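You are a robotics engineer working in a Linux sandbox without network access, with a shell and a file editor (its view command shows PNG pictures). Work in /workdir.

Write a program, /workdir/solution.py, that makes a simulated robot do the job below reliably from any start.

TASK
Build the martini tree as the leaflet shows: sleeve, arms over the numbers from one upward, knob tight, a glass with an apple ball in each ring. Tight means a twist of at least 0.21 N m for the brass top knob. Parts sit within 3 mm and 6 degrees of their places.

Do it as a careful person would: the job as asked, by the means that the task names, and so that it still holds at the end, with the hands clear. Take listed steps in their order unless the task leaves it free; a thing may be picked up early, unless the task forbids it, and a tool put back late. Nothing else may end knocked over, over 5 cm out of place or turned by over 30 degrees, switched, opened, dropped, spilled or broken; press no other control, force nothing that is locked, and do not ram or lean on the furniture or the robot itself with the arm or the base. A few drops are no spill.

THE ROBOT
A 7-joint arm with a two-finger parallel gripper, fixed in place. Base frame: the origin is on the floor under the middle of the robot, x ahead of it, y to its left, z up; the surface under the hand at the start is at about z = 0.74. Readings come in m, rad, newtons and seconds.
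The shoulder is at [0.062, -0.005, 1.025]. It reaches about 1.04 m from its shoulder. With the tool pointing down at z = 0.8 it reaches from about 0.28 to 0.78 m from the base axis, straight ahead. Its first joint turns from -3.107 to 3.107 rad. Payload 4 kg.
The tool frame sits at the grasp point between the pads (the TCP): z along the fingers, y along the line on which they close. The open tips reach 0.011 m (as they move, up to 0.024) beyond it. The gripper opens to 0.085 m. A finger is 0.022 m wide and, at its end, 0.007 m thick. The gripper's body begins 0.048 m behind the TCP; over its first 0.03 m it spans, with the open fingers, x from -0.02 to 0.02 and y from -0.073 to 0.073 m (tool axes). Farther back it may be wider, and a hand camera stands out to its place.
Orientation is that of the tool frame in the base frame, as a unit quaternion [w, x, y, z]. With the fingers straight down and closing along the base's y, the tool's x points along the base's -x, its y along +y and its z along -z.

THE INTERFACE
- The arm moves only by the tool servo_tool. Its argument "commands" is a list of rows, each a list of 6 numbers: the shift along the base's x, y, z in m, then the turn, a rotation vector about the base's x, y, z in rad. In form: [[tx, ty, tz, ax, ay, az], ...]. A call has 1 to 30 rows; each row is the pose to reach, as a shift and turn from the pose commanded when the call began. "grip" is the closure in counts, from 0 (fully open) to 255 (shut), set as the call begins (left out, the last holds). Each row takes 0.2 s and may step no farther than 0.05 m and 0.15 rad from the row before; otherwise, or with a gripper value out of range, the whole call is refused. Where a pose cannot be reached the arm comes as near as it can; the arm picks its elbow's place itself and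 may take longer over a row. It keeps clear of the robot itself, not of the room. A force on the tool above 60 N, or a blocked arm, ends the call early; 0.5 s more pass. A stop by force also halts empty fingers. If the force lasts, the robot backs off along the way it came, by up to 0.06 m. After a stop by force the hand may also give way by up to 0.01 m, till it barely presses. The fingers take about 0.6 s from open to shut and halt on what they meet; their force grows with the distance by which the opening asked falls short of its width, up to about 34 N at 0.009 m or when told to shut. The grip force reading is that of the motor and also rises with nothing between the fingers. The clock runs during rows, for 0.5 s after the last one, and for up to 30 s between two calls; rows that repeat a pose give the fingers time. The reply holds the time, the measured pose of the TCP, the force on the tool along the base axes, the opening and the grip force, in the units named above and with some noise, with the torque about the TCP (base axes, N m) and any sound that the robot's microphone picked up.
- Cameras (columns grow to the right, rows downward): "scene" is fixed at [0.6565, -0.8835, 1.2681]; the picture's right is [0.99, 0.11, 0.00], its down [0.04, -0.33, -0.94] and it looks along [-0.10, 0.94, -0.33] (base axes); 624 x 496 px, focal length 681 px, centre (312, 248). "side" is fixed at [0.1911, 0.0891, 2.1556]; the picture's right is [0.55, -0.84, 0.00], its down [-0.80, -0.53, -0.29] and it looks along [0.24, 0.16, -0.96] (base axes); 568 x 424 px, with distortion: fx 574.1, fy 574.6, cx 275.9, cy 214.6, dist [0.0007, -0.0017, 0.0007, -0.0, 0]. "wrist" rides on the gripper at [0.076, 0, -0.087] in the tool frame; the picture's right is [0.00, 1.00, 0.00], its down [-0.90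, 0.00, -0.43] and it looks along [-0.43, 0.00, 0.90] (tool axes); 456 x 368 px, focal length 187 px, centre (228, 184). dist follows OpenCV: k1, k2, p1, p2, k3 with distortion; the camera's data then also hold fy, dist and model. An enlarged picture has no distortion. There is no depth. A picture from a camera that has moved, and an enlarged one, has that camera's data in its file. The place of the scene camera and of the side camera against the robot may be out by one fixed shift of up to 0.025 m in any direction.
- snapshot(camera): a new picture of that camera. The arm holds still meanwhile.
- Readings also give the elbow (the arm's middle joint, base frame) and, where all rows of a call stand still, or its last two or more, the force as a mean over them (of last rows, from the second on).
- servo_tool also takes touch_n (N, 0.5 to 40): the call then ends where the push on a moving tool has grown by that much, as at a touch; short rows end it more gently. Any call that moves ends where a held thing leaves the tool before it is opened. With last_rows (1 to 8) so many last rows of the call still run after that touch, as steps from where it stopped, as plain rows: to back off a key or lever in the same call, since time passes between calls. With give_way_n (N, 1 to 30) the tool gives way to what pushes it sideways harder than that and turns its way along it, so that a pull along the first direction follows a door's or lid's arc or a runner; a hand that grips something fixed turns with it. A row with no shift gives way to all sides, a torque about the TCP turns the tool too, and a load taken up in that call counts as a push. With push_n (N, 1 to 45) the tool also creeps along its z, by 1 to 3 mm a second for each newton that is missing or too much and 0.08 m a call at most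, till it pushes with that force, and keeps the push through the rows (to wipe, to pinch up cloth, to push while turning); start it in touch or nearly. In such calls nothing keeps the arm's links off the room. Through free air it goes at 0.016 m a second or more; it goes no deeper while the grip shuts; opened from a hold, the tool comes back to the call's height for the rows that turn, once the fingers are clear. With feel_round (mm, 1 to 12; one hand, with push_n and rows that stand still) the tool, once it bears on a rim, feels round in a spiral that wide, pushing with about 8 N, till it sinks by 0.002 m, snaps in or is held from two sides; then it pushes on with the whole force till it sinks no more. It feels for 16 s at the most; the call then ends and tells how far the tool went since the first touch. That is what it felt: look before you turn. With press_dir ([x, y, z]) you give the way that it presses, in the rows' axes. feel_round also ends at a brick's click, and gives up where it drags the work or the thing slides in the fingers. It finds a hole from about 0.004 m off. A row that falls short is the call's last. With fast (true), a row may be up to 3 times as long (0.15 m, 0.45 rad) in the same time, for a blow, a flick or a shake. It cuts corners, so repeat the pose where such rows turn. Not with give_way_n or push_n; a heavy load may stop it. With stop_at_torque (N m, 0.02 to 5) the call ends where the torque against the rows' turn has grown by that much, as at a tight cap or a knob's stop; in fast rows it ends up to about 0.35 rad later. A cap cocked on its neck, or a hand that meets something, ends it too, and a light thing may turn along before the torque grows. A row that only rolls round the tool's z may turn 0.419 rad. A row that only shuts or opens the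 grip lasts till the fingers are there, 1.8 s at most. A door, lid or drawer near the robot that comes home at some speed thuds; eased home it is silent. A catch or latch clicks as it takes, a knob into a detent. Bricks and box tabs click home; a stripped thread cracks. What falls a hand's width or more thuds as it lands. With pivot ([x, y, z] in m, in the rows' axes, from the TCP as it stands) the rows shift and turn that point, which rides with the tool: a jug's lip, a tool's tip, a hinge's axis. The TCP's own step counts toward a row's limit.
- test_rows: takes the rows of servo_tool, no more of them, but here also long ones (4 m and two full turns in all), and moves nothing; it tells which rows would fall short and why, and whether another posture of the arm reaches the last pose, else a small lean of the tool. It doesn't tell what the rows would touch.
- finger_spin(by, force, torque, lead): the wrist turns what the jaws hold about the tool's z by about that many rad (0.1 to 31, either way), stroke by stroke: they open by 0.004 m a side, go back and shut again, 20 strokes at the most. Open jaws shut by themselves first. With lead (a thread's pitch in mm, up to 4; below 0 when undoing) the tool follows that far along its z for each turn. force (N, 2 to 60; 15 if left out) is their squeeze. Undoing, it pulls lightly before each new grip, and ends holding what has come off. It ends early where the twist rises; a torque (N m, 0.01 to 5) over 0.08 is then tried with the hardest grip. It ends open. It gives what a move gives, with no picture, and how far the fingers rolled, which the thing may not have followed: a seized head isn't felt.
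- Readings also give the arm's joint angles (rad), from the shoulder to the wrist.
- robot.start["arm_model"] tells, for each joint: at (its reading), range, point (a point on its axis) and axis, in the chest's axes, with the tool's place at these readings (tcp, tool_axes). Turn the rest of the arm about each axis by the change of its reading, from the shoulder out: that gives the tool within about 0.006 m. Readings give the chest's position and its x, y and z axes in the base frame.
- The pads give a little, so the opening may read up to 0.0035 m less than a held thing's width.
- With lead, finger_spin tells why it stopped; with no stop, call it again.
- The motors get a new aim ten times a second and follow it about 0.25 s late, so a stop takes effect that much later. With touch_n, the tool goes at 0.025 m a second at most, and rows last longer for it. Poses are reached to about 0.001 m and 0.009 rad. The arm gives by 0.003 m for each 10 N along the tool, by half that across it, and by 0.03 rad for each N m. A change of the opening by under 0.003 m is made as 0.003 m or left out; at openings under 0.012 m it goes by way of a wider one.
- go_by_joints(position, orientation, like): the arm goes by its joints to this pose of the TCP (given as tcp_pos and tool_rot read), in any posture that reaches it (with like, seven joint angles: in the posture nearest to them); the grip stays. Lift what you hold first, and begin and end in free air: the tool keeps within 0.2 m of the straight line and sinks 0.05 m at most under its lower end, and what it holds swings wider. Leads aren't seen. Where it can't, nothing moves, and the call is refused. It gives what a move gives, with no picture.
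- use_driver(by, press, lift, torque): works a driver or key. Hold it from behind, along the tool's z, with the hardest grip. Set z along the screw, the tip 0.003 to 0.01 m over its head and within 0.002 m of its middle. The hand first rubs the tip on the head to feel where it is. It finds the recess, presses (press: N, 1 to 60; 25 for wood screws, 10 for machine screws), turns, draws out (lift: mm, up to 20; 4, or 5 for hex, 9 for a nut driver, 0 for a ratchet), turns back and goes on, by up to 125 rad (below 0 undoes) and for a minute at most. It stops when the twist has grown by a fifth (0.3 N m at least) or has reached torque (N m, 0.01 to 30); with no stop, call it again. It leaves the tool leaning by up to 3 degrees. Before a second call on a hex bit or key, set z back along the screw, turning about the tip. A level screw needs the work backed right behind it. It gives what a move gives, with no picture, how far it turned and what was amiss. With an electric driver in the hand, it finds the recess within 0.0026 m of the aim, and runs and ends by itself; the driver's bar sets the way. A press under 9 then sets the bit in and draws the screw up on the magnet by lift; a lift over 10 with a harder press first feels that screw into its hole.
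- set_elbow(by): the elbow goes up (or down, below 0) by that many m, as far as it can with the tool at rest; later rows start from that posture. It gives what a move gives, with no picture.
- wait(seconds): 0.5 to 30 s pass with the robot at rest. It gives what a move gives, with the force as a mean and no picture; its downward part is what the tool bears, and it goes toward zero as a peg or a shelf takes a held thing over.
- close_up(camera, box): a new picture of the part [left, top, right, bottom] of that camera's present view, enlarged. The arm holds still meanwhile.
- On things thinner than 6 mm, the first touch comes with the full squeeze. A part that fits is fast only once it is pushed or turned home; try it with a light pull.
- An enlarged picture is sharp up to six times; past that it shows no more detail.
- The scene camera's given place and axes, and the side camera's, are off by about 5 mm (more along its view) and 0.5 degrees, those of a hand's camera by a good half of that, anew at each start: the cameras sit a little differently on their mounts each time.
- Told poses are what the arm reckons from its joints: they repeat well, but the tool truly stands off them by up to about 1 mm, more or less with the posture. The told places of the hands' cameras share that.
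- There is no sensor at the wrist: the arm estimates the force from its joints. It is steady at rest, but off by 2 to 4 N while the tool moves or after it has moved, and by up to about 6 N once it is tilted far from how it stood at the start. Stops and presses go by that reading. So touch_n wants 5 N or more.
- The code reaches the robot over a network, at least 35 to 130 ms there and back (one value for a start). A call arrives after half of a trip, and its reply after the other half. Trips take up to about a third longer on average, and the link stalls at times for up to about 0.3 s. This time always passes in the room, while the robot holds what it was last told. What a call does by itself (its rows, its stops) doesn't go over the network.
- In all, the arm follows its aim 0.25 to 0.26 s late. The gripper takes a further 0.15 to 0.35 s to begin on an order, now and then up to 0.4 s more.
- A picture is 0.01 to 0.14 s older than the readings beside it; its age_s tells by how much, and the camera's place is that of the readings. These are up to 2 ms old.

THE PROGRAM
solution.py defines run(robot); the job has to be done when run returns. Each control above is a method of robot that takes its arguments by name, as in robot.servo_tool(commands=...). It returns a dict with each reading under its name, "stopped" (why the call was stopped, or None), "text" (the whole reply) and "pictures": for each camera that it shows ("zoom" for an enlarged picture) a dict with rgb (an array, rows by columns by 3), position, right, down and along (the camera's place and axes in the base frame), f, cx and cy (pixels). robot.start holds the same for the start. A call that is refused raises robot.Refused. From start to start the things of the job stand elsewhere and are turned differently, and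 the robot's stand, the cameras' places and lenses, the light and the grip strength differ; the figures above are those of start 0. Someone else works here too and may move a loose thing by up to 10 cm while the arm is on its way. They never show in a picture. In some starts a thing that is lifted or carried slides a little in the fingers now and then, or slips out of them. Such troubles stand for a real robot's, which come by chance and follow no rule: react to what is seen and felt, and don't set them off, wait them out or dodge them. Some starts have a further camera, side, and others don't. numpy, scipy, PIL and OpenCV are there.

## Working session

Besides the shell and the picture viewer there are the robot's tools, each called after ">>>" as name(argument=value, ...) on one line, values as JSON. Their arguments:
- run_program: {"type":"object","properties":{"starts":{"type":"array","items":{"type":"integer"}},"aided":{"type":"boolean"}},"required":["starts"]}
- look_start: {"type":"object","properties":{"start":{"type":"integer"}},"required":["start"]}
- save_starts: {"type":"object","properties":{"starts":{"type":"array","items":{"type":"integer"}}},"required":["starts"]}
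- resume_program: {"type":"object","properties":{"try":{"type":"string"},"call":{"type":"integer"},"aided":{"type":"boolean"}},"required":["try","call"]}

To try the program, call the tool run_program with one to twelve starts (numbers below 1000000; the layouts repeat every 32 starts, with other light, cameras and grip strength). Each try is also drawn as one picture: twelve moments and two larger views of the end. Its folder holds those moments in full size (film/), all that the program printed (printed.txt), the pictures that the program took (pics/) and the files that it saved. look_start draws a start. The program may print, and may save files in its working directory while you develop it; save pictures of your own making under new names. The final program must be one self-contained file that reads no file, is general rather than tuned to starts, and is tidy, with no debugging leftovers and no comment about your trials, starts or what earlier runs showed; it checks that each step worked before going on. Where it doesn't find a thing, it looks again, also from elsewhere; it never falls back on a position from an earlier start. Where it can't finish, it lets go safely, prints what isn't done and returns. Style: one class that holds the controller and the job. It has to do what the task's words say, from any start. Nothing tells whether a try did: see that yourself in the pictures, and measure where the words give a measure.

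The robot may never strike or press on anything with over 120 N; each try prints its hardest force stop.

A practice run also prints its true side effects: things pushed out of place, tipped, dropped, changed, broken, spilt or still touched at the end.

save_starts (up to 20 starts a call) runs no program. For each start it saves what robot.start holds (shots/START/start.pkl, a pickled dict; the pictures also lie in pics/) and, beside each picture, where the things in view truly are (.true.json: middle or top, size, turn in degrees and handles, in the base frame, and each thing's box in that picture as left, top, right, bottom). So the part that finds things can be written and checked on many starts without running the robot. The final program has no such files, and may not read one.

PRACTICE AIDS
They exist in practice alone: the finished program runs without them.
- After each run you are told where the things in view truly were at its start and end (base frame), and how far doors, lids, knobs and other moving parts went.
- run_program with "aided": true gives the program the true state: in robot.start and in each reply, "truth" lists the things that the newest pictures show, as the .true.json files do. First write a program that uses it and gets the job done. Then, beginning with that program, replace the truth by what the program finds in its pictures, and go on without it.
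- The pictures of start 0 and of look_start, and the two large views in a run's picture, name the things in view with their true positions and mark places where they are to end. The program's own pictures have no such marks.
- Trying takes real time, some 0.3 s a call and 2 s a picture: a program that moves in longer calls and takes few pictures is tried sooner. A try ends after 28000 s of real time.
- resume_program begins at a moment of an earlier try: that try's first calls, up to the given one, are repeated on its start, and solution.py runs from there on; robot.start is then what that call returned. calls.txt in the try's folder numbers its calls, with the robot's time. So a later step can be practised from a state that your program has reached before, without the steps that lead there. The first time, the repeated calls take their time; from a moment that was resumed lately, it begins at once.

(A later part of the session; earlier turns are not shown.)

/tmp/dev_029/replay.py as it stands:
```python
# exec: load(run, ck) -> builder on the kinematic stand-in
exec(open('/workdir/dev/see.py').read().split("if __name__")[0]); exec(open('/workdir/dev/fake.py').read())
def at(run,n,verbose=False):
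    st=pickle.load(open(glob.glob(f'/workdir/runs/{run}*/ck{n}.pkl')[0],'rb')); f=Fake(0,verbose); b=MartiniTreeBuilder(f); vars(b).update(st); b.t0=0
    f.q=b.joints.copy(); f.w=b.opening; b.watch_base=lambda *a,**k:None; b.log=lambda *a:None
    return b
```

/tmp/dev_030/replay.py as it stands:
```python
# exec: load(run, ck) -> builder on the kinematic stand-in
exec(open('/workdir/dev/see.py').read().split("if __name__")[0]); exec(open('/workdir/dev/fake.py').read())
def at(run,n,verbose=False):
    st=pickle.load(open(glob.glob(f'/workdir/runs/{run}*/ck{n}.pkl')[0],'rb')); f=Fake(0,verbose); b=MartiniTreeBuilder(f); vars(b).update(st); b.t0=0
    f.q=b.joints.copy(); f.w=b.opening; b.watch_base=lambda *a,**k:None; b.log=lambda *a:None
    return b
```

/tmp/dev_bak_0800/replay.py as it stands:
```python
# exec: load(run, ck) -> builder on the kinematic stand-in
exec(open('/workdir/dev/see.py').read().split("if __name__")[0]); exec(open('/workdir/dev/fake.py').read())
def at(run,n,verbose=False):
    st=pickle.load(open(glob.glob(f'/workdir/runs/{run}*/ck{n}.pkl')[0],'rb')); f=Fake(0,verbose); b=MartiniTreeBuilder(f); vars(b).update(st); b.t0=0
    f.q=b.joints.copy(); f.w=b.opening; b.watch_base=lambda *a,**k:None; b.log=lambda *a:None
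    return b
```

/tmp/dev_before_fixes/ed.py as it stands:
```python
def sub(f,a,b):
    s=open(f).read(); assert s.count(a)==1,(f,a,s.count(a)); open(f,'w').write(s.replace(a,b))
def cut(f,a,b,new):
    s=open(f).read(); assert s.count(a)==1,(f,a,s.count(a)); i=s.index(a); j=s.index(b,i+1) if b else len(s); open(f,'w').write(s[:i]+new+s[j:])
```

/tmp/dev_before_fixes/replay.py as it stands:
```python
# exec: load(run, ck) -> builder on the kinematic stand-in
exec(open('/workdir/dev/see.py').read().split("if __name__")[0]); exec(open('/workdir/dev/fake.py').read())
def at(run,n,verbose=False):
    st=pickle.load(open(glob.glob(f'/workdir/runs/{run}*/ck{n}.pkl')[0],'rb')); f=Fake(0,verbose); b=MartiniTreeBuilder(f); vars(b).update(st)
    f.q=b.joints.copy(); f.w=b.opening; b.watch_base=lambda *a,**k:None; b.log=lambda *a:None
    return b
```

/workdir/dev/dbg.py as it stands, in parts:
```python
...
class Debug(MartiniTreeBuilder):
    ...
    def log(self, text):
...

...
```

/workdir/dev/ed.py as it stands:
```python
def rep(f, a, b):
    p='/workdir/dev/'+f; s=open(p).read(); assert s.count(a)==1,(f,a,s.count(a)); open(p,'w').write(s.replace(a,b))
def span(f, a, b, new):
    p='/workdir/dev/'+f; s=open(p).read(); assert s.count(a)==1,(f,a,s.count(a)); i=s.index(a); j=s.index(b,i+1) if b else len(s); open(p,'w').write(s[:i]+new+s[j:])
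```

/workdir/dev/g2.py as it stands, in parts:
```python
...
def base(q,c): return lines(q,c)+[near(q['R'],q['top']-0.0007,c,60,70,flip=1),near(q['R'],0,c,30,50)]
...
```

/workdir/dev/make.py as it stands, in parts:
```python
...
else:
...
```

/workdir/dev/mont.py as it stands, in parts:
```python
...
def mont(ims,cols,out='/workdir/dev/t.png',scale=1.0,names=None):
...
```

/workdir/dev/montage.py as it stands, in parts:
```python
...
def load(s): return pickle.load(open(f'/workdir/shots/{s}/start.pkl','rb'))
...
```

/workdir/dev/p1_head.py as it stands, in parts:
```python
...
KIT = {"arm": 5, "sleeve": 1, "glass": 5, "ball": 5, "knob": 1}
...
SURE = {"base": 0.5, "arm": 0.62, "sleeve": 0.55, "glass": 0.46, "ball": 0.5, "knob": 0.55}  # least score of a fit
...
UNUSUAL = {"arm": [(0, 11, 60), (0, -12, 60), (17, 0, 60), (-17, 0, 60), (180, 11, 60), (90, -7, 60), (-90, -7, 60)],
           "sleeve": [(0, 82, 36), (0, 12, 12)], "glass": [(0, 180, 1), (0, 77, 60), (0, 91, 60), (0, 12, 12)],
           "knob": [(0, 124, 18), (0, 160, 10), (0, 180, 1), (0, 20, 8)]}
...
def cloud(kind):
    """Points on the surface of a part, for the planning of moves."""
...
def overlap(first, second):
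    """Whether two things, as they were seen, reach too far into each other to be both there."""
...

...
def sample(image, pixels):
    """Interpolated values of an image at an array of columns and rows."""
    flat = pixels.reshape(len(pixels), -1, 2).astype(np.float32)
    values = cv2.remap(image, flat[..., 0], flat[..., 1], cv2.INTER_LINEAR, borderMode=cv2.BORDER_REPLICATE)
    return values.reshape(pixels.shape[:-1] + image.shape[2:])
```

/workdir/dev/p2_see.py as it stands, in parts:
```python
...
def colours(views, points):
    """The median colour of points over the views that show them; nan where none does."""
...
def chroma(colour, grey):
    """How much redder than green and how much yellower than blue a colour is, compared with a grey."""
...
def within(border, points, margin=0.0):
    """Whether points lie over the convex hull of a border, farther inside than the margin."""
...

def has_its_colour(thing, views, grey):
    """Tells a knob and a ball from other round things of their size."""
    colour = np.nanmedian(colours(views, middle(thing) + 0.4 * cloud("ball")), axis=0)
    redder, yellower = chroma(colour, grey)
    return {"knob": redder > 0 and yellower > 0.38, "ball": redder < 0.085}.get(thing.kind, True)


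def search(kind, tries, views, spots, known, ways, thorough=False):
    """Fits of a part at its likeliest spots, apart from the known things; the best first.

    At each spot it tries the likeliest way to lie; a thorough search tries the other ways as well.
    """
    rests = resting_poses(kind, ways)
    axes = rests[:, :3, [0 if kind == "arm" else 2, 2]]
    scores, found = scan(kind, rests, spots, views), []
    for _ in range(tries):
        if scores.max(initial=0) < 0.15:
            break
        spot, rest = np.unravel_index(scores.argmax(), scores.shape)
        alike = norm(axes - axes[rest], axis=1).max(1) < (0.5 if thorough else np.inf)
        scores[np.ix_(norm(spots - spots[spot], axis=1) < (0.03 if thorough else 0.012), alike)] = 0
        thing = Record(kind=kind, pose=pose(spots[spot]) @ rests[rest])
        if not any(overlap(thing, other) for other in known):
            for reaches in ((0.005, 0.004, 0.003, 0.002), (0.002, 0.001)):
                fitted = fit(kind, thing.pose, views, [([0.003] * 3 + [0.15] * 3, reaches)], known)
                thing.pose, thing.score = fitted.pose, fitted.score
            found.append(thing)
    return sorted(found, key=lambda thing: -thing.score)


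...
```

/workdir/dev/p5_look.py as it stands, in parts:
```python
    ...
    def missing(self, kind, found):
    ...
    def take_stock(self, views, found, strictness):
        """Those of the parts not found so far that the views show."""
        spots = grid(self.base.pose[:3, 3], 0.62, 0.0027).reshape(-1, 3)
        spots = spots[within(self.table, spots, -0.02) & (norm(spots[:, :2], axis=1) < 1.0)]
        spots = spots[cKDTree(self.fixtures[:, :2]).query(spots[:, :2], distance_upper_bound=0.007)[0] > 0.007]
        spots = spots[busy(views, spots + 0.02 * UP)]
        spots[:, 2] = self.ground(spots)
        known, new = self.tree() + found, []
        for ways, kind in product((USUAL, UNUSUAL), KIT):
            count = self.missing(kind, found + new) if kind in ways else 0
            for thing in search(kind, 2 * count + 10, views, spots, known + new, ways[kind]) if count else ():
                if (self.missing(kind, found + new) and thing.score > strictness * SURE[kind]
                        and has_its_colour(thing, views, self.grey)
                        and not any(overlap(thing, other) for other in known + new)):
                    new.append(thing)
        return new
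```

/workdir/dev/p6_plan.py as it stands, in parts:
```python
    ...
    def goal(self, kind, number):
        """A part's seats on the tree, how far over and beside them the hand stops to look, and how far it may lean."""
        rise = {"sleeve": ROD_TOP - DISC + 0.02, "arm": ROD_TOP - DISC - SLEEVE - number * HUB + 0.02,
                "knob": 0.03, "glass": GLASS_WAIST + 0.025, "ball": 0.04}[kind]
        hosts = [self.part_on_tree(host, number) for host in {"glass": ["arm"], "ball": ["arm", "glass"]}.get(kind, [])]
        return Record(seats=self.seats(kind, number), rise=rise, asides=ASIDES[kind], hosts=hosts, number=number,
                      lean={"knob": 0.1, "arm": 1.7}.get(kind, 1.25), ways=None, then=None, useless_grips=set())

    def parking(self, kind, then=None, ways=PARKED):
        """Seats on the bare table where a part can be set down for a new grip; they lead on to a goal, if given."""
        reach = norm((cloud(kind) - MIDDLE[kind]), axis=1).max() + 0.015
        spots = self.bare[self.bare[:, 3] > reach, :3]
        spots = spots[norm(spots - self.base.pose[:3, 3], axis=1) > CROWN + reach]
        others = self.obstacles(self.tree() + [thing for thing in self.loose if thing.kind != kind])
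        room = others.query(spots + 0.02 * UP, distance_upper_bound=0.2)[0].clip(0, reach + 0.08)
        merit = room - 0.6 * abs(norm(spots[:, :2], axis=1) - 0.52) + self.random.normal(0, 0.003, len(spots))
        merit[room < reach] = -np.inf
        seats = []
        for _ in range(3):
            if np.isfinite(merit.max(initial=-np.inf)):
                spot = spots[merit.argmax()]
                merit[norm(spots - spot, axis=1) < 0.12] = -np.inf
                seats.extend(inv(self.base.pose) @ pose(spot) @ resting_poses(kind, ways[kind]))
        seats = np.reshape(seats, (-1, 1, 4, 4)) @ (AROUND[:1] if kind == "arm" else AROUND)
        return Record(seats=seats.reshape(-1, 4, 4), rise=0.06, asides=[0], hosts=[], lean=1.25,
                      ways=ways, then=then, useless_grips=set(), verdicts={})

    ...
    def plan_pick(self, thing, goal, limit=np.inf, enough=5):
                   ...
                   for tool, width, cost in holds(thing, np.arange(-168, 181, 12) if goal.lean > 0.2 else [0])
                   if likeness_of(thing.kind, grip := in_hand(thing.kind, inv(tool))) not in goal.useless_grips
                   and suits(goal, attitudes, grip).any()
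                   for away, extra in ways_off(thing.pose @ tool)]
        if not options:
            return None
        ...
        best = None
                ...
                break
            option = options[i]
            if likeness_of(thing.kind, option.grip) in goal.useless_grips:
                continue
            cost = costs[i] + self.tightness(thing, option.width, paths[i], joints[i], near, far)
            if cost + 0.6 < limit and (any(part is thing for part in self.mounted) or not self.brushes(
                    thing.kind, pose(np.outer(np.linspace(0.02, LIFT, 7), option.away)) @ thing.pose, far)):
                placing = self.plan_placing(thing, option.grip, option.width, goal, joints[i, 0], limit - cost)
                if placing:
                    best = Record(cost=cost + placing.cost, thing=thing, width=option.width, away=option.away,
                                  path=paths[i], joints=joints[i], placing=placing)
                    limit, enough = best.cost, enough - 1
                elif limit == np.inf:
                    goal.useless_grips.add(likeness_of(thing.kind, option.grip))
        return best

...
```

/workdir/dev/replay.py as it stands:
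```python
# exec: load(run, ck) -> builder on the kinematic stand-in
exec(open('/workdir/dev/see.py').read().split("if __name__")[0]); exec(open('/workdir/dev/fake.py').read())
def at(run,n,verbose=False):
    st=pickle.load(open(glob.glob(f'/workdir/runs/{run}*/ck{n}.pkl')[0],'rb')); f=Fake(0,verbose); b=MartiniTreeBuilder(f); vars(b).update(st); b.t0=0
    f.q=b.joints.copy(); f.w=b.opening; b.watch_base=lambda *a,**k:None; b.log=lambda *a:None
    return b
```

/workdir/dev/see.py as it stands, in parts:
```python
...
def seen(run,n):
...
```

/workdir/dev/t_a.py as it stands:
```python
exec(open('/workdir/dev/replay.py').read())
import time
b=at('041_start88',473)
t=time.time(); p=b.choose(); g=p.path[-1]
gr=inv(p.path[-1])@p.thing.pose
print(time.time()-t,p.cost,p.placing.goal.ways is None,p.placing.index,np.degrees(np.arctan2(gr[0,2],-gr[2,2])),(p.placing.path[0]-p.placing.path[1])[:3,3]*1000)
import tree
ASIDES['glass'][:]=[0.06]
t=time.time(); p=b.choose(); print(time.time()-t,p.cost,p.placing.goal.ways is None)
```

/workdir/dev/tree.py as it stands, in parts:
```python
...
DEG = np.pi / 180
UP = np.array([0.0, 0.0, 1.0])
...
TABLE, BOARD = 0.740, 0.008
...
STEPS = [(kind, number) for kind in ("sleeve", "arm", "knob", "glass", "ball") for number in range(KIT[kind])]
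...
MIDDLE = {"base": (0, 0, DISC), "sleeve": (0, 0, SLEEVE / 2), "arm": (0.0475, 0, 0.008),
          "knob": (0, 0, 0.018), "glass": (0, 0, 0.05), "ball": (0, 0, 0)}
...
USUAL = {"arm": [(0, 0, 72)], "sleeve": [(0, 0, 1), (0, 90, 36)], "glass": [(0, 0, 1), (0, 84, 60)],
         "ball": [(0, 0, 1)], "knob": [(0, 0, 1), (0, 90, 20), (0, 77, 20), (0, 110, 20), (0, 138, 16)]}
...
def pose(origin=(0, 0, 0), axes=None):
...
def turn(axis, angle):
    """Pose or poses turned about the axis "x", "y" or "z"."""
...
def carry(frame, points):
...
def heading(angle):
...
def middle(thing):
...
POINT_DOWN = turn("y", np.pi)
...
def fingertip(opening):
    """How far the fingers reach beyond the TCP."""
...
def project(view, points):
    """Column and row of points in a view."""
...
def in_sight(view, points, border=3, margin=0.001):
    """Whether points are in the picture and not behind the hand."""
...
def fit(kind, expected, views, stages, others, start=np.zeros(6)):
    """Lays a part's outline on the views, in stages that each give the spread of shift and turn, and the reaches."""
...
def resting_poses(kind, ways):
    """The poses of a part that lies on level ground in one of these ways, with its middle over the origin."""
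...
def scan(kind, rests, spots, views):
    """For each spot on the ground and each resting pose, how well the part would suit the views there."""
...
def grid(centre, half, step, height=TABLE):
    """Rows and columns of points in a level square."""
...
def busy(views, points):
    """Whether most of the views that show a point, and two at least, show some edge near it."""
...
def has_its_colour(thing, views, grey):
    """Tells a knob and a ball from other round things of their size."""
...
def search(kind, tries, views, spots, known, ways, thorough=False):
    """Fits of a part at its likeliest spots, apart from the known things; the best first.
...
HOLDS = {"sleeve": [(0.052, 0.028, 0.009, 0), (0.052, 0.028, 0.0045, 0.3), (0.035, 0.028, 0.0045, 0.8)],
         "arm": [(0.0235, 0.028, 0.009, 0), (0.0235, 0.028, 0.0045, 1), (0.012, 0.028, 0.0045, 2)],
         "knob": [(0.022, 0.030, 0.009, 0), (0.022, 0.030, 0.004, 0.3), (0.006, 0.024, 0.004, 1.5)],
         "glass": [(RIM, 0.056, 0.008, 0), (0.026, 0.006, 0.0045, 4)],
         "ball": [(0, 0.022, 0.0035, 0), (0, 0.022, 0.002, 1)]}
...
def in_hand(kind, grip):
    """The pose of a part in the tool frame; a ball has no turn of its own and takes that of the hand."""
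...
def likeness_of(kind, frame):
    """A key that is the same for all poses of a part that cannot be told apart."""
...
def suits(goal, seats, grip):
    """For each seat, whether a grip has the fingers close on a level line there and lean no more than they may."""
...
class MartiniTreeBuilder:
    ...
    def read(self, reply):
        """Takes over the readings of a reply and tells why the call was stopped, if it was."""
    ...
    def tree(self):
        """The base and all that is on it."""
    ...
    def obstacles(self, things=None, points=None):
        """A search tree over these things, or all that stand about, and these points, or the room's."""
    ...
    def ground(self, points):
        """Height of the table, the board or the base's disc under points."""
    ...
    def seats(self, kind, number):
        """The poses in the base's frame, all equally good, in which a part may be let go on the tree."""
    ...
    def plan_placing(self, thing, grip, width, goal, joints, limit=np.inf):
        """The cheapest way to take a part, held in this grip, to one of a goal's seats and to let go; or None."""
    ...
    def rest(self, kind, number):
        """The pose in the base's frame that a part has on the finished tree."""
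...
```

```bash
cd /workdir; export OMP_NUM_THREADS=1; cat > /tmp/e17.py <<'EOF'
exec(open('/workdir/dev/ed.py').read())
rep('p6_plan.py','then=None, useless_grips=set())','then=None, least_costs={})')
rep('p6_plan.py','then=then, useless_grips=set(), verdicts={})','then=then, least_costs={}, verdicts={})')
rep('p6_plan.py','''                   if likeness_of(thing.kind, grip := in_hand(thing.kind, inv(tool))) not in goal.useless_grips
                   and suits(goal, attitudes, grip).any()
''','''                   if goal.least_costs.get(likeness_of(thing.kind, grip := in_hand(thing.kind, inv(tool))), 0) < np.inf
                   and suits(goal, attitudes, grip).any()
''')
rep('p6_plan.py','''            option = options[i]
            if likeness_of(thing.kind, option.grip) in goal.useless_grips:
                continue
''','''            option, key = options[i], likeness_of(thing.kind, options[i].grip)
            least = goal.least_costs.get(key, 0.6)  # of placing the part with such a grip, as far as that is known
            if costs[i] + least >= limit:
                continue
''')
rep('p6_plan.py','''            if cost + 0.6 < limit and (any(''','''            if cost + least < limit and (any(''')
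rep('p6_plan.py','''joints[i, 0], limit - cost)
                if placing:''','''joints[i, 0], limit - cost)
                goal.least_costs[key] = placing.cost - 0.3 if placing else limit - cost
                if placing:''')
rep('p6_plan.py','''                elif limit == np.inf:
                    goal.useless_grips.add(likeness_of(thing.kind, option.grip))
''','')
EOF
python /tmp/e17.py; python dev/make.py; python dev/t_a.py; grep STOCK runs/041_start91/log.txt | cut -c1-700; cat dev/t_knob.py; grep -n "^USUAL\|^UNUSUAL\|^PARKED\|^ON_ITS" -A2 dev/p1_head.py
```

```text
2.4777071475982666 3.4500614286096773 True 22 -7.025768648340422e-15 [ -3.53 -29.77   0.  ]
26.692412614822388 0.16011713889755924 False
 109  136.2 STOCK 16 a0.92[280. 391. 756.]<0 a0.91[325. 434. 756.]<0 a0.89[369. 477. 756.]<0 a0.88[463. 621. 748.]<0 a0.88[347. 223. 753.]<4 s0.83[480. 357. 753.]<90 g0.79[673.  34. 798.]<1 g0.77[735.  93. 798.]<0 g0.75[797.  27. 798.]<0 g0.73[797. 151. 798.]<1 g0.70[856. -50. 763.]<84 b0.84[ 710. -106.  758.]<1 b0.84[702. -29. 759.]<6 b0.82[740. -11. 758.]<1 b0.74[623.  28. 759.]<1 b0.73[640. -63. 758.]<3
 172  214.0 STOCK 0 
 441  611.7 STOCK 10 g0.72[674.  34. 798.]<0 g0.72[736.  93. 798.]<0 g0.72[855. -50. 765.]<81 g0.69[797.  27. 799.]<1 g0.67[798. 151. 798.]<1 b0.87[702. -29. 759.]<11 b0.79[640. -63. 758.]<3 b0.79[ 710. -106.  758.]<1 b0.77[740. -11. 758.]<1 b0.71[623.  28. 759.]<1
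 504  684.3 STOCK 1 k0.53[415. 229. 761.]<10
exec(open('/workdir/dev/replay.py').read())
run=sys.argv[1]; kind=sys.argv[2]
ns=sorted({int(os.path.basename(f)[4:].split('_')[0]) for f in glob.glob(f'/workdir/runs/{run}/surv*_*.pkl')})
ck=sorted(int(os.path.basename(f)[2:-4]) for f in glob.glob(f'/workdir/runs/{run}/ck*.pkl'))
for n in ns[int(sys.argv[3]):int(sys.argv[4])]:
    views=[seen(run,os.path.basename(f)[:-4]) for f in glob.glob(f'/workdir/runs/{run}/surv{n}_*.pkl')]
    b=at(run,[c for c in ck if c>=n][0]); old=[t for t in b.loose if t.kind==kind]; t0=time.time()
    f=b.take_stock(views,[t for t in b.loose if t.kind!=kind],1)
    print(n,[(round(t.score,2),t.pose[:3,2].round(2)) for t in old],'->',[(round(t.score,2),(middle(t)*1000).round(),t.pose[:3,2].round(2)) for t in f if t.kind==kind],round(time.time()-t0),flush=True)
53:USUAL = {"arm": [(0, 0, 72)], "sleeve": [(0, 0, 1), (0, 90, 36)], "glass": [(0, 0, 1), (0, 84, 60)],
54-         "ball": [(0, 0, 1)], "knob": [(0, 0, 1), (0, 90, 20), (0, 77, 20), (0, 110, 20), (0, 138, 16)]}
55:UNUSUAL = {"arm": [(0, 11, 60), (0, -12, 60), (17, 0, 60), (-17, 0, 60), (180, 11, 60), (90, -7, 60), (-90, -7, 60)],
56-           "sleeve": [(0, 82, 36), (0, 12, 12)], "glass": [(0, 180, 1), (0, 77, 60), (0, 91, 60), (0, 12, 12)],
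57-           "knob": [(0, 124, 18), (0, 160, 10), (0, 180, 1), (0, 20, 8)]}
58:PARKED = {"arm": [(0, 0, 18), (90, -7, 8), (-90, -7, 8), (180, 11, 8)], "sleeve": [(0, 0, 1), (0, 180, 1), (0, 90, 12)],
59-          "glass": [(0, 0, 1), (0, 84, 12)], "ball": [(0, 0, 1)], "knob": [(0, 0, 1), (0, 90, 12)]}
60:ON_ITS_RING = {"arm": [(0, 58, 18), (0, 72, 18)]}  # halfway in turning over an arm that lies upside down
61-
62-
```

```bash
cd /workdir; export OMP_NUM_THREADS=1; cat > dev/t_a.py <<'EOF'
exec(open('/workdir/dev/replay.py').read())
run='041_start91'
true=seen(run,63).after
print(true.round(3))
ims=[]
for n in (109,172,441,504):
    views=[seen(run,os.path.basename(f)[:-4]) for f in sorted(glob.glob(f'/workdir/runs/{run}/surv{n}_*.pkl'))]
    b=at(run,[c for c in sorted(int(os.path.basename(f)[2:-4]) for f in glob.glob(f'/workdir/runs/{run}/ck*.pkl')) if c>=n][0])
    known=b.tree()+[t for t in b.loose if t.kind!='knob']
    f=fit('knob',true,views,[([0.003]*3+[0.15]*3,(0.002,0.001))],known)
    c=carry(true,MIDDLE['knob'])
    spots=grid(c,0.04,0.0027).reshape(-1,3); spots[:,2]=b.ground(spots)
    rests=resting_poses('knob',USUAL['knob']); sc=scan('knob',rests,spots,views)
    s,r=np.unravel_index(sc.argmax(),sc.shape)
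    print(n,len(views),'fit at truth',round(f.score,2),'scan',sc.max().round(2),(spots[s]*1000).round(),rests[r][:3,2].round(2),'ground',b.ground(c[None]),'busy',busy(views,c[None]+0.005*UP), 'colour',has_its_colour(Record(kind='knob',pose=true),views,b.grey))
    print('  ',[(round(t.score,2),(middle(t)*1000).round().tolist(),t.pose[:3,2].round(1).tolist()) for t in search('knob',6,views,spots,known,USUAL['knob'])])
    if n in (109,441):
      for v in views:
        if in_sight(v,c[None])[0]:
            u=project(v,c); im=cv2.getRectSubPix(bgr(v),(100,100),tuple(map(float,u))); im=cv2.resize(im,None,fx=3,fy=3,interpolation=cv2.INTER_CUBIC); ims.append(im)
mont(ims,6)
EOF
python dev/t_a.py
```

```text
[[-0.1  -0.9  -0.42  0.42]
 [-0.09 -0.41  0.91  0.21]
 [-0.99  0.13 -0.04  0.76]
 [ 0.    0.    0.    1.  ]]
109 10 fit at truth 0.71 scan 0.27 [410. 229. 740.] [-0.31  0.95  0.  ] ground [0.74] busy [ True] colour True
   [(np.float64(0.7), [409.0, 229.0, 754.0], [-0.4, 0.9, -0.0]), (np.float64(0.28), [382.0, 209.0, 755.0], [-0.3, 0.9, 0.0]), (np.float64(0.16), [383.0, 194.0, 757.0], [0.0, -1.0, 0.1])]
172 7 fit at truth 0.67 scan 0.3 [386. 205. 740.] [0. 0. 1.] ground [0.74] busy [ True] colour True
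   [(np.float64(0.38), [415.0, 223.0, 754.0], [0.5, -0.9, -0.0]), (np.float64(0.37), [385.0, 205.0, 757.0], [0.0, 0.1, 1.0]), (np.float64(0.33), [376.0, 209.0, 750.0], [-0.9, 0.4, -0.3]), (np.float64(0.27), [407.0, 232.0, 754.0], [-0.5, 0.1, -0.8]), (np.float64(0.27), [378.0, 196.0, 754.0], [-0.7, -0.0, -0.7])]
441 10 fit at truth 0.64 scan 0.25 [413. 226. 740.] [0. 0. 1.] ground [0.74] busy [ True] colour True
   [(np.float64(0.43), [412.0, 225.0, 760.0], [0.0, 0.2, 1.0])]
504 10 fit at truth 0.5 scan 0.26 [413. 229. 740.] [0. 0. 1.] ground [0.74] busy [ True] colour True
   [(np.float64(0.52), [415.0, 229.0, 761.0], [0.0, -0.2, 1.0]), (np.float64(0.34), [407.0, 233.0, 754.0], [-0.3, 0.1, -0.9]), (np.float64(0.17), [402.0, 222.0, 762.0], [0.8, 0.5, -0.2])]
```

View /workdir/dev/t.png

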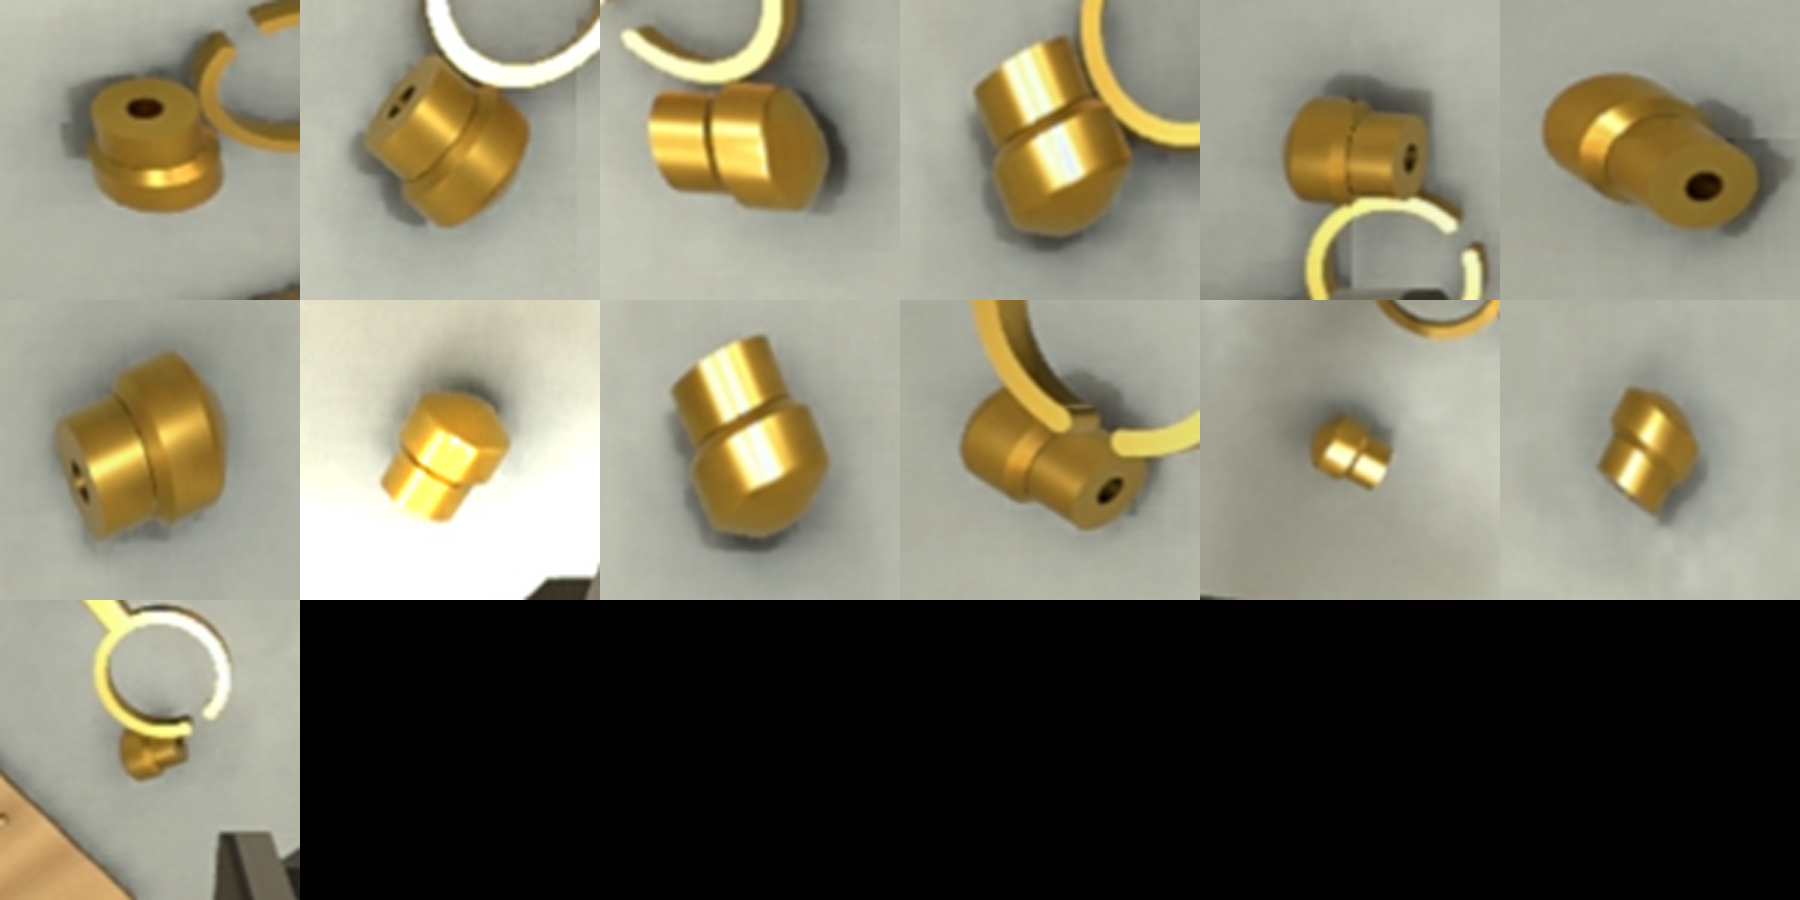

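```bash
cd /workdir; export OMP_NUM_THREADS=1; grep -n "def overlap" -A10 dev/p1_head.py; grep -n "def sketch" -B2 -A14 dev/p1_head.py; for r in runs/040_* runs/041_*; do echo $r $(grep " STOCK " $r/log.txt | awk '{printf "%s:%s ", $1, $4}') $(grep -o "k0\.[0-9]*[^<]*<[0-9]*" $r/log.txt | head -3 | tr -s ' '); done; du -sh runs
```

```text
253:def overlap(first, second):
254-    """Whether two things, as they were seen, reach too far into each other to be both there."""
255-    return norm(middle(first) - middle(second)) < 0.15 and any(
256-        solid(one.kind, carry(inv(one.pose), np.vstack([surface(other), middle(other)])), 0.003).any()
257-        for one, other in ((first, second), (second, first)))
258-
259-
260-# -------------------------------------------------------------------------------- the hand and arm
261-
262-OPEN = 0.085
263-FOREARM = 0.075  # the room that the forearm needs round its middle line
207-
208-@lru_cache(maxsize=None)
209:def sketch(kind, x, y, z):
210-    """A fixed number of outline points for an eye in the rounded direction x, y, z."""
211-    edges = outline(kind, 0.45 * unit(np.array([x, y, z + 0.01])) + MIDDLE[kind])
212-    return edges[np.linspace(0, len(edges) - 1, 64).astype(int)]
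213-
214-
215-@lru_cache(maxsize=None)
216-def cloud(kind):
217-    """Points on the surface of a part, for the planning of moves."""
218-    profile = np.array(PROFILES[kind])
219-    if kind == "base":
220-        profile = np.r_[profile, [(0.0085, DISC), (0.0085, SHOULDER), (0.004, SHOULDER), (0.004, ROD_TOP)]]
221-    if kind in ("sleeve", "arm"):
222-        profile = np.r_[profile, [(0.008, profile[-1, 1])]]
223-    length = np.r_[0, np.cumsum(norm(np.diff(profile, axis=0), axis=1))]
runs/040_start32 110:17 k0.82[319. 444. 764.]<1
runs/040_start34 107:17 k0.82[357. 360. 764.]<1
runs/040_start36 104:17 259:16 519:11 603:11 688:11 773:11 860:11 945:11 1030:11 1115:11 1200:11 1285:11 1370:11 1454:11 1541:11 1629:11 1714:11 1799:11 1884:11 1978:11 2063:11 2148:11 k0.81[520. 76. 756.]<145 k0.58[454. 435. 755.]<85 k0.64[456. 444. 756.]<17
runs/040_start37 109:17 k0.91[127. 448. 766.]<1
runs/040_start41 114:17 217:17 k0.90[223. 428. 766.]<1 k0.92[223. 428. 766.]<1
runs/040_start45
runs/040_start46 114:17 308:14 k0.89[275. 298. 765.]<0 k0.87[275. 298. 765.]<0
runs/040_start49 108:17 k0.80[230. 265. 765.]<1
runs/040_start53 105:17 k0.83[413. 85. 765.]<2
runs/040_start56 109:16 172:17 k0.85[-55. 547. 765.]<1 k0.85[-55. 547. 765.]<1
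runs/040_start59
runs/040_start63
runs/041_start64 113:17 k0.90[317. 447. 764.]<1
runs/041_start68 103:17 k0.82[519. 76. 756.]<145
runs/041_start71 111:17 k0.82[369. 395. 765.]<1
runs/041_start77 108:17 k0.86[204. 474. 765.]<1
runs/041_start80 105:17 k0.89[411. 102. 765.]<0
runs/041_start83 109:17 k0.94[168. 480. 766.]<1
runs/041_start88 110:16 186:1 705:10 976:10 k0.84[-53. 547. 765.]<1
runs/041_start91 109:16 172:0 441:10 504:1 k0.53[415. 229. 761.]<10
runs/041_start94 111:17 k0.83[433. -40. 766.]<0
runs/041_start95 112:17 k0.87[352. 438. 766.]<2
3.2G	runs
```

```bash
cd /workdir; export OMP_NUM_THREADS=1; cat > /tmp/e18.py <<'EOF'
exec(open('/workdir/dev/ed.py').read())
rep('p2_see.py','''    for _ in range(tries):
        if scores.max(initial=0) < 0.15:
            break
''','''    while len(found) < tries and scores.max(initial=0) > 0.15:
''')
span('p2_see.py','def has_its_colour(','def search(','''def has_its_colour(kind, middles, views, grey):
    """Tells a knob and a ball from other round things of their size, with their middles at these points."""
    colour = np.median(colours(views, middles[:, None] + 0.0035 * heading(np.arange(5) * 72 * DEG)), axis=1)
    redder, yellower = chroma(colour, grey)
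    return {"knob": (redder > 0) & (yellower > 0.38), "ball": redder < 0.085}.get(kind, np.isfinite(redder))


''')
EOF
cat dev/ed.py; cat > dev/t_a.py <<'EOF'
exec(open('/workdir/dev/replay.py').read())
for run,n in (('041_start91',109),('041_start91',441),('040_start36',519),('041_start64',113),('040_start49',108),('041_start88',110)):
    views=[seen(run,os.path.basename(f)[:-4]) for f in sorted(glob.glob(f'/workdir/runs/{run}/surv{n}_*.pkl'))]
    b=at(run,[c for c in sorted(int(os.path.basename(f)[2:-4]) for f in glob.glob(f'/workdir/runs/{run}/ck*.pkl')) if c>=n][0])
    spots = grid(b.base.pose[:3, 3], 0.62, 0.0027).reshape(-1, 3)
    spots = spots[within(b.table, spots, -0.02) & (norm(spots[:, :2], axis=1) < 1.0)]
    spots = spots[cKDTree(b.fixtures[:, :2]).query(spots[:, :2], distance_upper_bound=0.007)[0] > 0.007]
    spots = spots[busy(views, spots + 0.02 * UP)]
    spots[:, 2] = b.ground(spots)
    r,y=chroma(colours(views,(spots+0.015*UP)[:,None])[:,0],b.grey)
    ks=[middle(t) for t in b.loose if t.kind=='knob'] if '91' not in run else [np.array([.409,.229,.754])]
    nearby=norm(spots[:,:2]-ks[0][:2],axis=1)<0.006
    onboard=spots[:,2]>TABLE+0.002
    print(run,n,len(spots),((r>0)&(y>0.38)).sum(),((r>0)&(y>0.6)).sum(),'knob',r[nearby].round(2).min(),y[nearby].min().round(2),np.median(y[nearby]).round(2),'board',np.median(r[onboard]).round(2),np.median(y[onboard]).round(2))
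    for t in b.loose:
        if t.kind=='ball': nearby=norm(spots[:,:2]-middle(t)[:2],axis=1)<0.004; print('   ball',nearby.sum(),r[nearby].round(2).max(initial=-9),y[nearby].min(initial=9).round(2),end='')
    print()
EOF
python dev/t_a.py
```

```text
def rep(f, a, b):
    p='/workdir/dev/'+f; s=open(p).read(); assert s.count(a)==1,(f,a,s.count(a)); open(p,'w').write(s.replace(a,b))
def span(f, a, b, new):
    p='/workdir/dev/'+f; s=open(p).read(); assert s.count(a)==1,(f,a,s.count(a)); i=s.index(a); j=s.index(b,i+1) if b else len(s); open(p,'w').write(s[:i]+new+s[j:])Traceback (most recent call last):
  File "/workdir/dev/t_a.py", line 10, in <module>
    r,y=chroma(colours(views,(spots+0.015*UP)[:,None])[:,0],b.grey)
               ~~~~~~~^^^^^^^^^^^^^^^^^^^^^^^^^^^^^^^^
  File "/workdir/dev/tree.py", line 626, in colours
    layer[seen] = sample(view.image, project(view, points)).reshape(-1, 3)[seen]
                  ~~~~~~^^^^^^^^^^^^^^^^^^^^^^^^^^^^^^^^^^^
  File "/workdir/dev/tree.py", line 417, in sample
    values = cv2.remap(image, flat[..., 0], flat[..., 1], cv2.INTER_LINEAR, borderMode=cv2.BORDER_REPLICATE)
cv2.error: OpenCV(4.12.0) /io/opencv/modules/imgproc/src/imgwarp.cpp:1713: error: (-215:Assertion failed) dst.cols < SHRT_MAX && dst.rows < SHRT_MAX && src.cols < SHRT_MAX && src.rows < SHRT_MAX in function 'remap'
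```

```bash
cd /workdir; export OMP_NUM_THREADS=1; sed -i 's/r,y=chroma(colours(views,(spots+0.015\*UP)\[:,None\])\[:,0\],b.grey)/r,y=chroma(np.vstack([colours(views,(s+0.015*UP)[:,None])[:,0] for s in np.array_split(spots,4)]),b.grey)/' dev/t_a.py; python dev/t_a.py
```

```text
041_start91 109 41889 3379 1474 knob 0.21 0.77 0.87 board 0.19 0.32
   ball 8 -0.01 0.4   ball 7 -0.0 0.44   ball 8 -0.03 0.5   ball 7 0.02 -0.05   ball 7 -0.05 0.41
041_start91 441 36939 1628 233 knob 0.13 0.42 0.8 board 0.18 0.3
   ball 7 -0.08 0.59   ball 8 -0.07 0.45   ball 9 -0.01 0.37   ball 7 -0.06 0.54   ball 6 0.01 0.02
040_start36 519 36379 1490 425 knob 0.28 0.79 0.94 board 0.19 0.29
   ball 7 -0.03 0.44   ball 9 -0.04 0.54   ball 8 -0.09 0.45   ball 6 0.04 -0.04   ball 6 0.04 0.02
041_start64 113 38811 3305 1677 knob 0.21 0.75 0.84 board 0.21 0.32
   ball 7 -0.14 0.63   ball 7 -0.16 0.78   ball 7 -0.16 0.61   ball 7 -0.13 0.56   ball 7 -0.2 0.56
040_start49 108 43028 3453 1746 knob 0.12 0.71 0.84 board 0.21 0.3
   ball 7 -0.15 0.6   ball 7 -0.16 0.6   ball 7 -0.13 0.57   ball 6 -0.05 0.45   ball 7 -0.21 0.62
041_start88 110 40162 5166 2061 knob 0.22 0.65 0.9 board 0.22 0.34
   ball 7 -0.16 0.63   ball 8 -0.16 0.64   ball 7 -0.18 0.63   ball 6 -0.14 0.56   ball 0 -9.0 9.0
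```

```bash
cd /workdir; export OMP_NUM_THREADS=1; cat > /tmp/e18.py <<'EOF'
exec(open('/workdir/dev/ed.py').read())
rep('p1_head.py','''    flat = pixels.reshape(len(pixels), -1, 2).astype(np.float32)
    values = cv2.remap(image, flat[..., 0], flat[..., 1], cv2.INTER_LINEAR, borderMode=cv2.BORDER_REPLICATE)
    return values.reshape(pixels.shape[:-1] + image.shape[2:])
''','''    flat = pixels.reshape(1, -1, 2).astype(np.float32)
    values = [cv2.remap(image, flat[:, first:first + 30000], None, cv2.INTER_LINEAR, borderMode=cv2.BORDER_REPLICATE)
              for first in range(0, flat.shape[1], 30000)]
    return np.hstack(values).reshape(pixels.shape[:-1] + image.shape[2:])
''')
rep('p2_see.py','''    for _ in range(tries):
        if scores.max(initial=0) < 0.15:
            break
''','''    while len(found) < tries and scores.max(initial=0) > 0.15:
''')
span('p2_see.py','def has_its_colour(','def search(','''def has_its_colour(kind, colour, grey):
    """Tells a knob and a ball from other round things of their size."""
    redder, yellower = chroma(colour, grey)
    return {"knob": (redder > 0) & (yellower > 0.38), "ball": redder < 0.085}.get(kind, True)


''')
rep('p2_see.py','''def search(kind, tries, views, spots, known, ways, thorough=False):''','''def search(kind, tries, views, spots, known, ways, thorough):''')
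span('p5_look.py','''        known, new = self.tree() + found, []''',None,'''        brassy = spots[has_its_colour("knob", colours(views, spots + 0.015 * UP), self.grey)]
        known, new = self.tree() + found, []
        for (ways, thorough), kind in product(((USUAL, False), (UNUSUAL, False), (USUAL, True)), KIT):
            if kind in ways and self.missing(kind, found + new):
                places, tries = brassy if kind == "knob" else spots, 2 * self.missing(kind, found + new) + 10
                for thing in search(kind, tries * (1 + 2 * thorough), views, places, known + new, ways[kind], thorough):
                    colour = np.nanmedian(colours(views, middle(thing) + 0.4 * cloud("ball")), axis=0)
                    if (self.missing(kind, found + new) and thing.score > strictness * SURE[kind]
                            and has_its_colour(kind, colour, self.grey)
                            and not any(overlap(thing, other) for other in known + new)):
                        new.append(thing)
        return new
''')
rep('p1_head.py','(0, 90, 20), (0, 77, 20)','(0, 90, 30), (0, 77, 20)')
EOF
python /tmp/e18.py; python dev/make.py; cat > dev/t_stock2.py <<'EOF'
# t_stock2.py RUN:n ... : take_stock on saved surveys
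exec(open('/workdir/dev/replay.py').read())
import time,collections
for a in sys.argv[1:]:
    run,n=a.split(':'); n=int(n)
    views=[seen(run,os.path.basename(f)[:-4]) for f in sorted(glob.glob(f'/workdir/runs/{run}/surv{n}_*.pkl'))]
    b=at(run,[c for c in sorted(int(os.path.basename(f)[2:-4]) for f in glob.glob(f'/workdir/runs/{run}/ck*.pkl')) if c>=n][0])
    t=time.time(); f=b.take_stock(views,[],1)
    print(a,'missing',{k:b.missing(k,f) for k in KIT if b.missing(k,f)},'least',round(min(x.score-SURE[x.kind] for x in f),2),[(round(x.score,2).item(),(middle(x)*1000).round().tolist(),x.pose[:3,2].round(1).tolist()) for x in f if x.kind=='knob'],round(time.time()-t),flush=True)
EOF
(python dev/t_stock2.py 041_start91:{109,172,441,504} 041_start88:110 041_start68:103 040_start36:{259,519} > /tmp/a1.txt & python dev/t_stock2.py 040_start36:{104,603,688,773,860} 040_start46:308 040_start56:109 041_start88:705  > /tmp/a2.txt; wait); cat /tmp/a1.txt /tmp/a2.txt
```

```text
041_start91:109 missing {} least 0.14 [(0.69, [409.0, 229.0, 754.0], [-0.4, 0.9, -0.0])] 22
041_start91:172 missing {} least 0.11 [(0.66, [409.0, 228.0, 755.0], [-0.4, 0.9, -0.0])] 14
041_start91:441 missing {} least 0.09 [(0.64, [409.0, 229.0, 755.0], [-0.4, 0.9, -0.0])] 8
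041_start91:504 missing {'knob': 1} least 0.16 [] 12
041_start88:110 missing {'ball': 1} least 0.13 [(0.83, [-53.0, 547.0, 765.0], [0.0, -0.0, 1.0])] 19
041_start68:103 missing {} least 0.13 [(0.81, [519.0, 76.0, 756.0], [-0.3, 0.5, -0.8])] 21
040_start36:259 missing {} least 0.02 [(0.57, [454.0, 435.0, 755.0], [0.3, -1.0, 0.1])] 15
040_start36:519 missing {} least 0.09 [(0.64, [456.0, 444.0, 756.0], [-0.1, 0.2, 1.0])] 7
040_start36:104 missing {} least 0.14 [(0.8, [520.0, 76.0, 756.0], [-0.3, 0.5, -0.8])] 19
040_start36:603 missing {} least 0.1 [(0.65, [457.0, 444.0, 756.0], [-0.3, 0.3, 0.9])] 10
040_start36:688 missing {} least 0.09 [(0.73, [457.0, 444.0, 756.0], [-0.3, 0.3, 0.9])] 8
040_start36:773 missing {} least 0.03 [(0.58, [458.0, 439.0, 757.0], [0.4, -0.9, 0.3])] 8
040_start36:860 missing {} least 0.07 [(0.62, [458.0, 439.0, 757.0], [0.1, -1.0, 0.2])] 9
040_start46:308 missing {} least 0.1 [(0.86, [275.0, 298.0, 765.0], [-0.0, -0.0, 1.0])] 13
040_start56:109 missing {'ball': 1} least 0.19 [(0.84, [-55.0, 547.0, 765.0], [0.0, -0.0, 1.0])] 19
041_start88:705 missing {} least 0.04 [] 7
```

```bash
cd /workdir; export OMP_NUM_THREADS=1; cat > dev/t_reach.py <<'EOF'
# t_reach.py SHIFT RUN... : can every part be placed, for all turns of the base?
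exec(open('/workdir/dev/replay.py').read())
import time,re
shift=float(sys.argv[1]); rng=np.random.default_rng(1)
def grips(kind):
    h,w,d,_=HOLDS[kind][0]
    leans={'glass':(24,0,48,12,36,-12,60,-24,-36),'ball':(0,),'knob':(0,),'sleeve':(60,48,36,72),'arm':(36,48,60,0,24,-24)}[kind]
    for lean in leans:
        for az in ((0,) if kind!='arm' else range(0,360,30)):
            yield in_hand(kind,inv(pose(h*UP)@turn('z',az*DEG)@turn('y',lean*DEG)@POINT_DOWN@pose((d-fingertip(w))*UP))),w,lean
for run in sys.argv[2:]:
    L=open(f'/workdir/runs/{run}/log.txt').read()
    ck=int(re.search(r'CHECKPOINT ck(\d+) STEP arm 0',L)[1]); b=at(run,ck); b.loose=[]; b.held=None; P=b.base.pose.copy(); t=time.time(); bad=[]; tight=0
    for yaw in range(0,360,20):
        for _ in range(20):
            b.base.pose=pose(shift*heading(rng.uniform(0,7)))@P@turn('z',yaw*DEG)
            if not shift or b.obstacles([]).query(b.base.pose[:3,3]+0.02*UP)[0]>0.13: break
        b.mounted=[]
        for kind,number in STEPS:
            goal=b.goal(kind,number); thing=Record(kind=kind)
            p=next(filter(None,(b.plan_placing(thing,g,w,goal,b.joints) for g,w,_ in grips(kind))),None)
            if p is None:
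                s=b.base.pose@goal.seats[0]; c=b.base.pose[:3,3]
                bad.append(f'{kind}{number}(r{norm(c[:2]):.2f} ring{norm(s[:2,3]):.2f} az{np.degrees(np.arctan2(*(s[:3,3]-c)[1::-1])-np.arctan2(c[1],c[0]))%360:.0f})')
            b.mounted.append(Record(kind=kind,number=number,seat=b.rest(kind,number)))
    print(run,f'r {norm(P[:2,3]):.2f}',len(bad),' '.join(bad)[:600],round(time.time()-t),flush=True)
EOF
(python dev/t_reach.py 0 041_start{88,91,64,83,94,68,80} > /tmp/a1.txt & python dev/t_reach.py 0 041_start{71,77,95} 040_start{34,37,41,46,49,53} > /tmp/a2.txt; wait); cat /tmp/a1.txt /tmp/a2.txt
```

```text
041_start88 r 0.57 0  15
041_start91 r 0.63 0  15
041_start64 r 0.63 0  13
041_start83 r 0.63 0  12
041_start94 r 0.58 0  12
041_start68 r 0.49 0  12
041_start80 r 0.49 0  12
041_start71 r 0.54 0  14
041_start77 r 0.55 0  14
041_start95 r 0.60 0  12
040_start34 r 0.55 0  11
040_start37 r 0.54 0  11
040_start41 r 0.54 0  11
040_start46 r 0.59 0  12
040_start49 r 0.58 0  12
040_start53 r 0.52 0  12
```

```bash
cd /workdir; export OMP_NUM_THREADS=1; (python dev/t_reach.py 0.09 041_start{88,91,64,83,94,68,80} > /tmp/a1.txt & python dev/t_reach.py 0.09 041_start{71,77,95} 040_start{34,37,41,46,49,53} > /tmp/a2.txt; wait); cat /tmp/a1.txt /tmp/a2.txt; python - <<'EOF'
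import json,glob,numpy as np
out=[]
for s in range(32):
    for f in sorted(glob.glob(f'/workdir/shots/{s}/**/*scene*.true.json',recursive=True))[:1]:
        d=json.load(open(f)); d=d if isinstance(d,list) else d.get('things',d)
        for t in d:
            if 'base' in t['name']: out.append((s,round(float(np.hypot(*t['centre'][:2])),2)))
print(out)
EOF
grep -l "base has been moved\|base is not where" runs/*/log.txt | tr '\n' ' '
```

```text
041_start88 r 0.57 2 glass0(r0.63 ring0.71 az6) knob0(r0.65 ring0.65 az5) 14
041_start91 r 0.63 3 knob0(r0.69 ring0.69 az341) glass0(r0.69 ring0.77 az337) glass0(r0.67 ring0.75 az18) 13
041_start64 r 0.63 6 knob0(r0.68 ring0.68 az123) knob0(r0.68 ring0.68 az123) knob0(r0.69 ring0.69 az122) glass0(r0.67 ring0.76 az359) glass0(r0.66 ring0.74 az5) knob0(r0.69 ring0.69 az122) 16
041_start83 r 0.63 5 knob0(r0.68 ring0.68 az194) knob0(r0.70 ring0.70 az195) knob0(r0.70 ring0.70 az205) knob0(r0.67 ring0.67 az193) knob0(r0.68 ring0.68 az206) 13
041_start94 r 0.58 0  12
041_start68 r 0.49 0  13
041_start80 r 0.49 0  14
041_start71 r 0.54 0  13
041_start77 r 0.55 1 sleeve0(r0.49 ring0.49 az30) 12
041_start95 r 0.60 2 glass0(r0.67 ring0.76 az344) knob0(r0.68 ring0.68 az304) 14
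040_start34 r 0.55 0  15
040_start37 r 0.54 0  14
040_start41 r 0.54 0  14
040_start46 r 0.59 0  14
040_start49 r 0.58 0  14
040_start53 r 0.52 0  15
[(0, 0.62), (1, 0.5), (2, 0.56), (3, 0.57), (4, 0.5), (5, 0.54), (6, 0.56), (7, 0.54), (8, 0.58), (9, 0.62), (10, 0.64), (11, 0.67), (12, 0.62), (13, 0.55), (14, 0.59), (15, 0.61), (16, 0.49), (17, 0.58), (18, 0.56), (19, 0.63), (20, 0.59), (21, 0.52), (22, 0.57), (23, 0.55), (24, 0.57), (25, 0.61), (26, 0.56), (27, 0.63), (28, 0.62), (29, 0.64), (30, 0.58), (31, 0.6)]
runs/011_start0/log.txt runs/011_start20/log.txt runs/013_start20/log.txt runs/021_start21/log.txt runs/029_start8/log.txt runs/030_start15/log.txt runs/030_start16/log.txt runs/040_start41/log.txt 
```

```bash
cd /workdir; for r in 011_start0 011_start20 013_start20 029_start8 030_start15 030_start16 040_start41; do echo "== $r"; grep "SEE [0-9]* base\|base has been\|base is not\|CALIBRATED" runs/$r/log.txt | sed 's/.*at\[/[/; s/.*base \[/[/' | awk '{k=substr($0,1,3)} k!=p{print} {p=k}' | cut -c1-80 | head -8; done
```

```text
== 011_start0
[485.7 397.2 739.5]
 348  448.5 MISHAP the base is not where it was
== 011_start20
[319.1 491.6 740.3]
 117  149.1 MISHAP the base is not where it was
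[319.2 491.7 740.1]
 141  193.3 MISHAP the base is not where it was
[319.1 491.6 740.2]
 165  236.6 MISHAP the base is not where it was
== 013_start20
[319.2 491.6 739. ] tilt 0.0
 112  118.6 MISHAP the base is not where it was
[318.9 491.9 739.7] tilt 0.0
 136  162.5 MISHAP the base is not where it was
[319.  491.9 739.8] tilt 0.0
 160  206.3 MISHAP the base is not where it was
== 029_start8
[493.2 304.5 740.6]
  97  136.2 MISHAP the base has been moved
[397.9 291.4 740.4] tilt 0.2
== 030_start15
[389.7 467.2 739.4]
  91  140.9 MISHAP the base has been moved
[380.2 533.1 740.4] tilt 0.0
== 030_start16
[489.7 -45.7 739. ]
  86  124.4 MISHAP the base has been moved
[396.6 -54.9 738.4] tilt 0.2
== 040_start41
[427.3 440.7 739.9]
 120  177.0 MISHAP the base has been moved
[395.4 372.7 739.9] tilt 0.0
```

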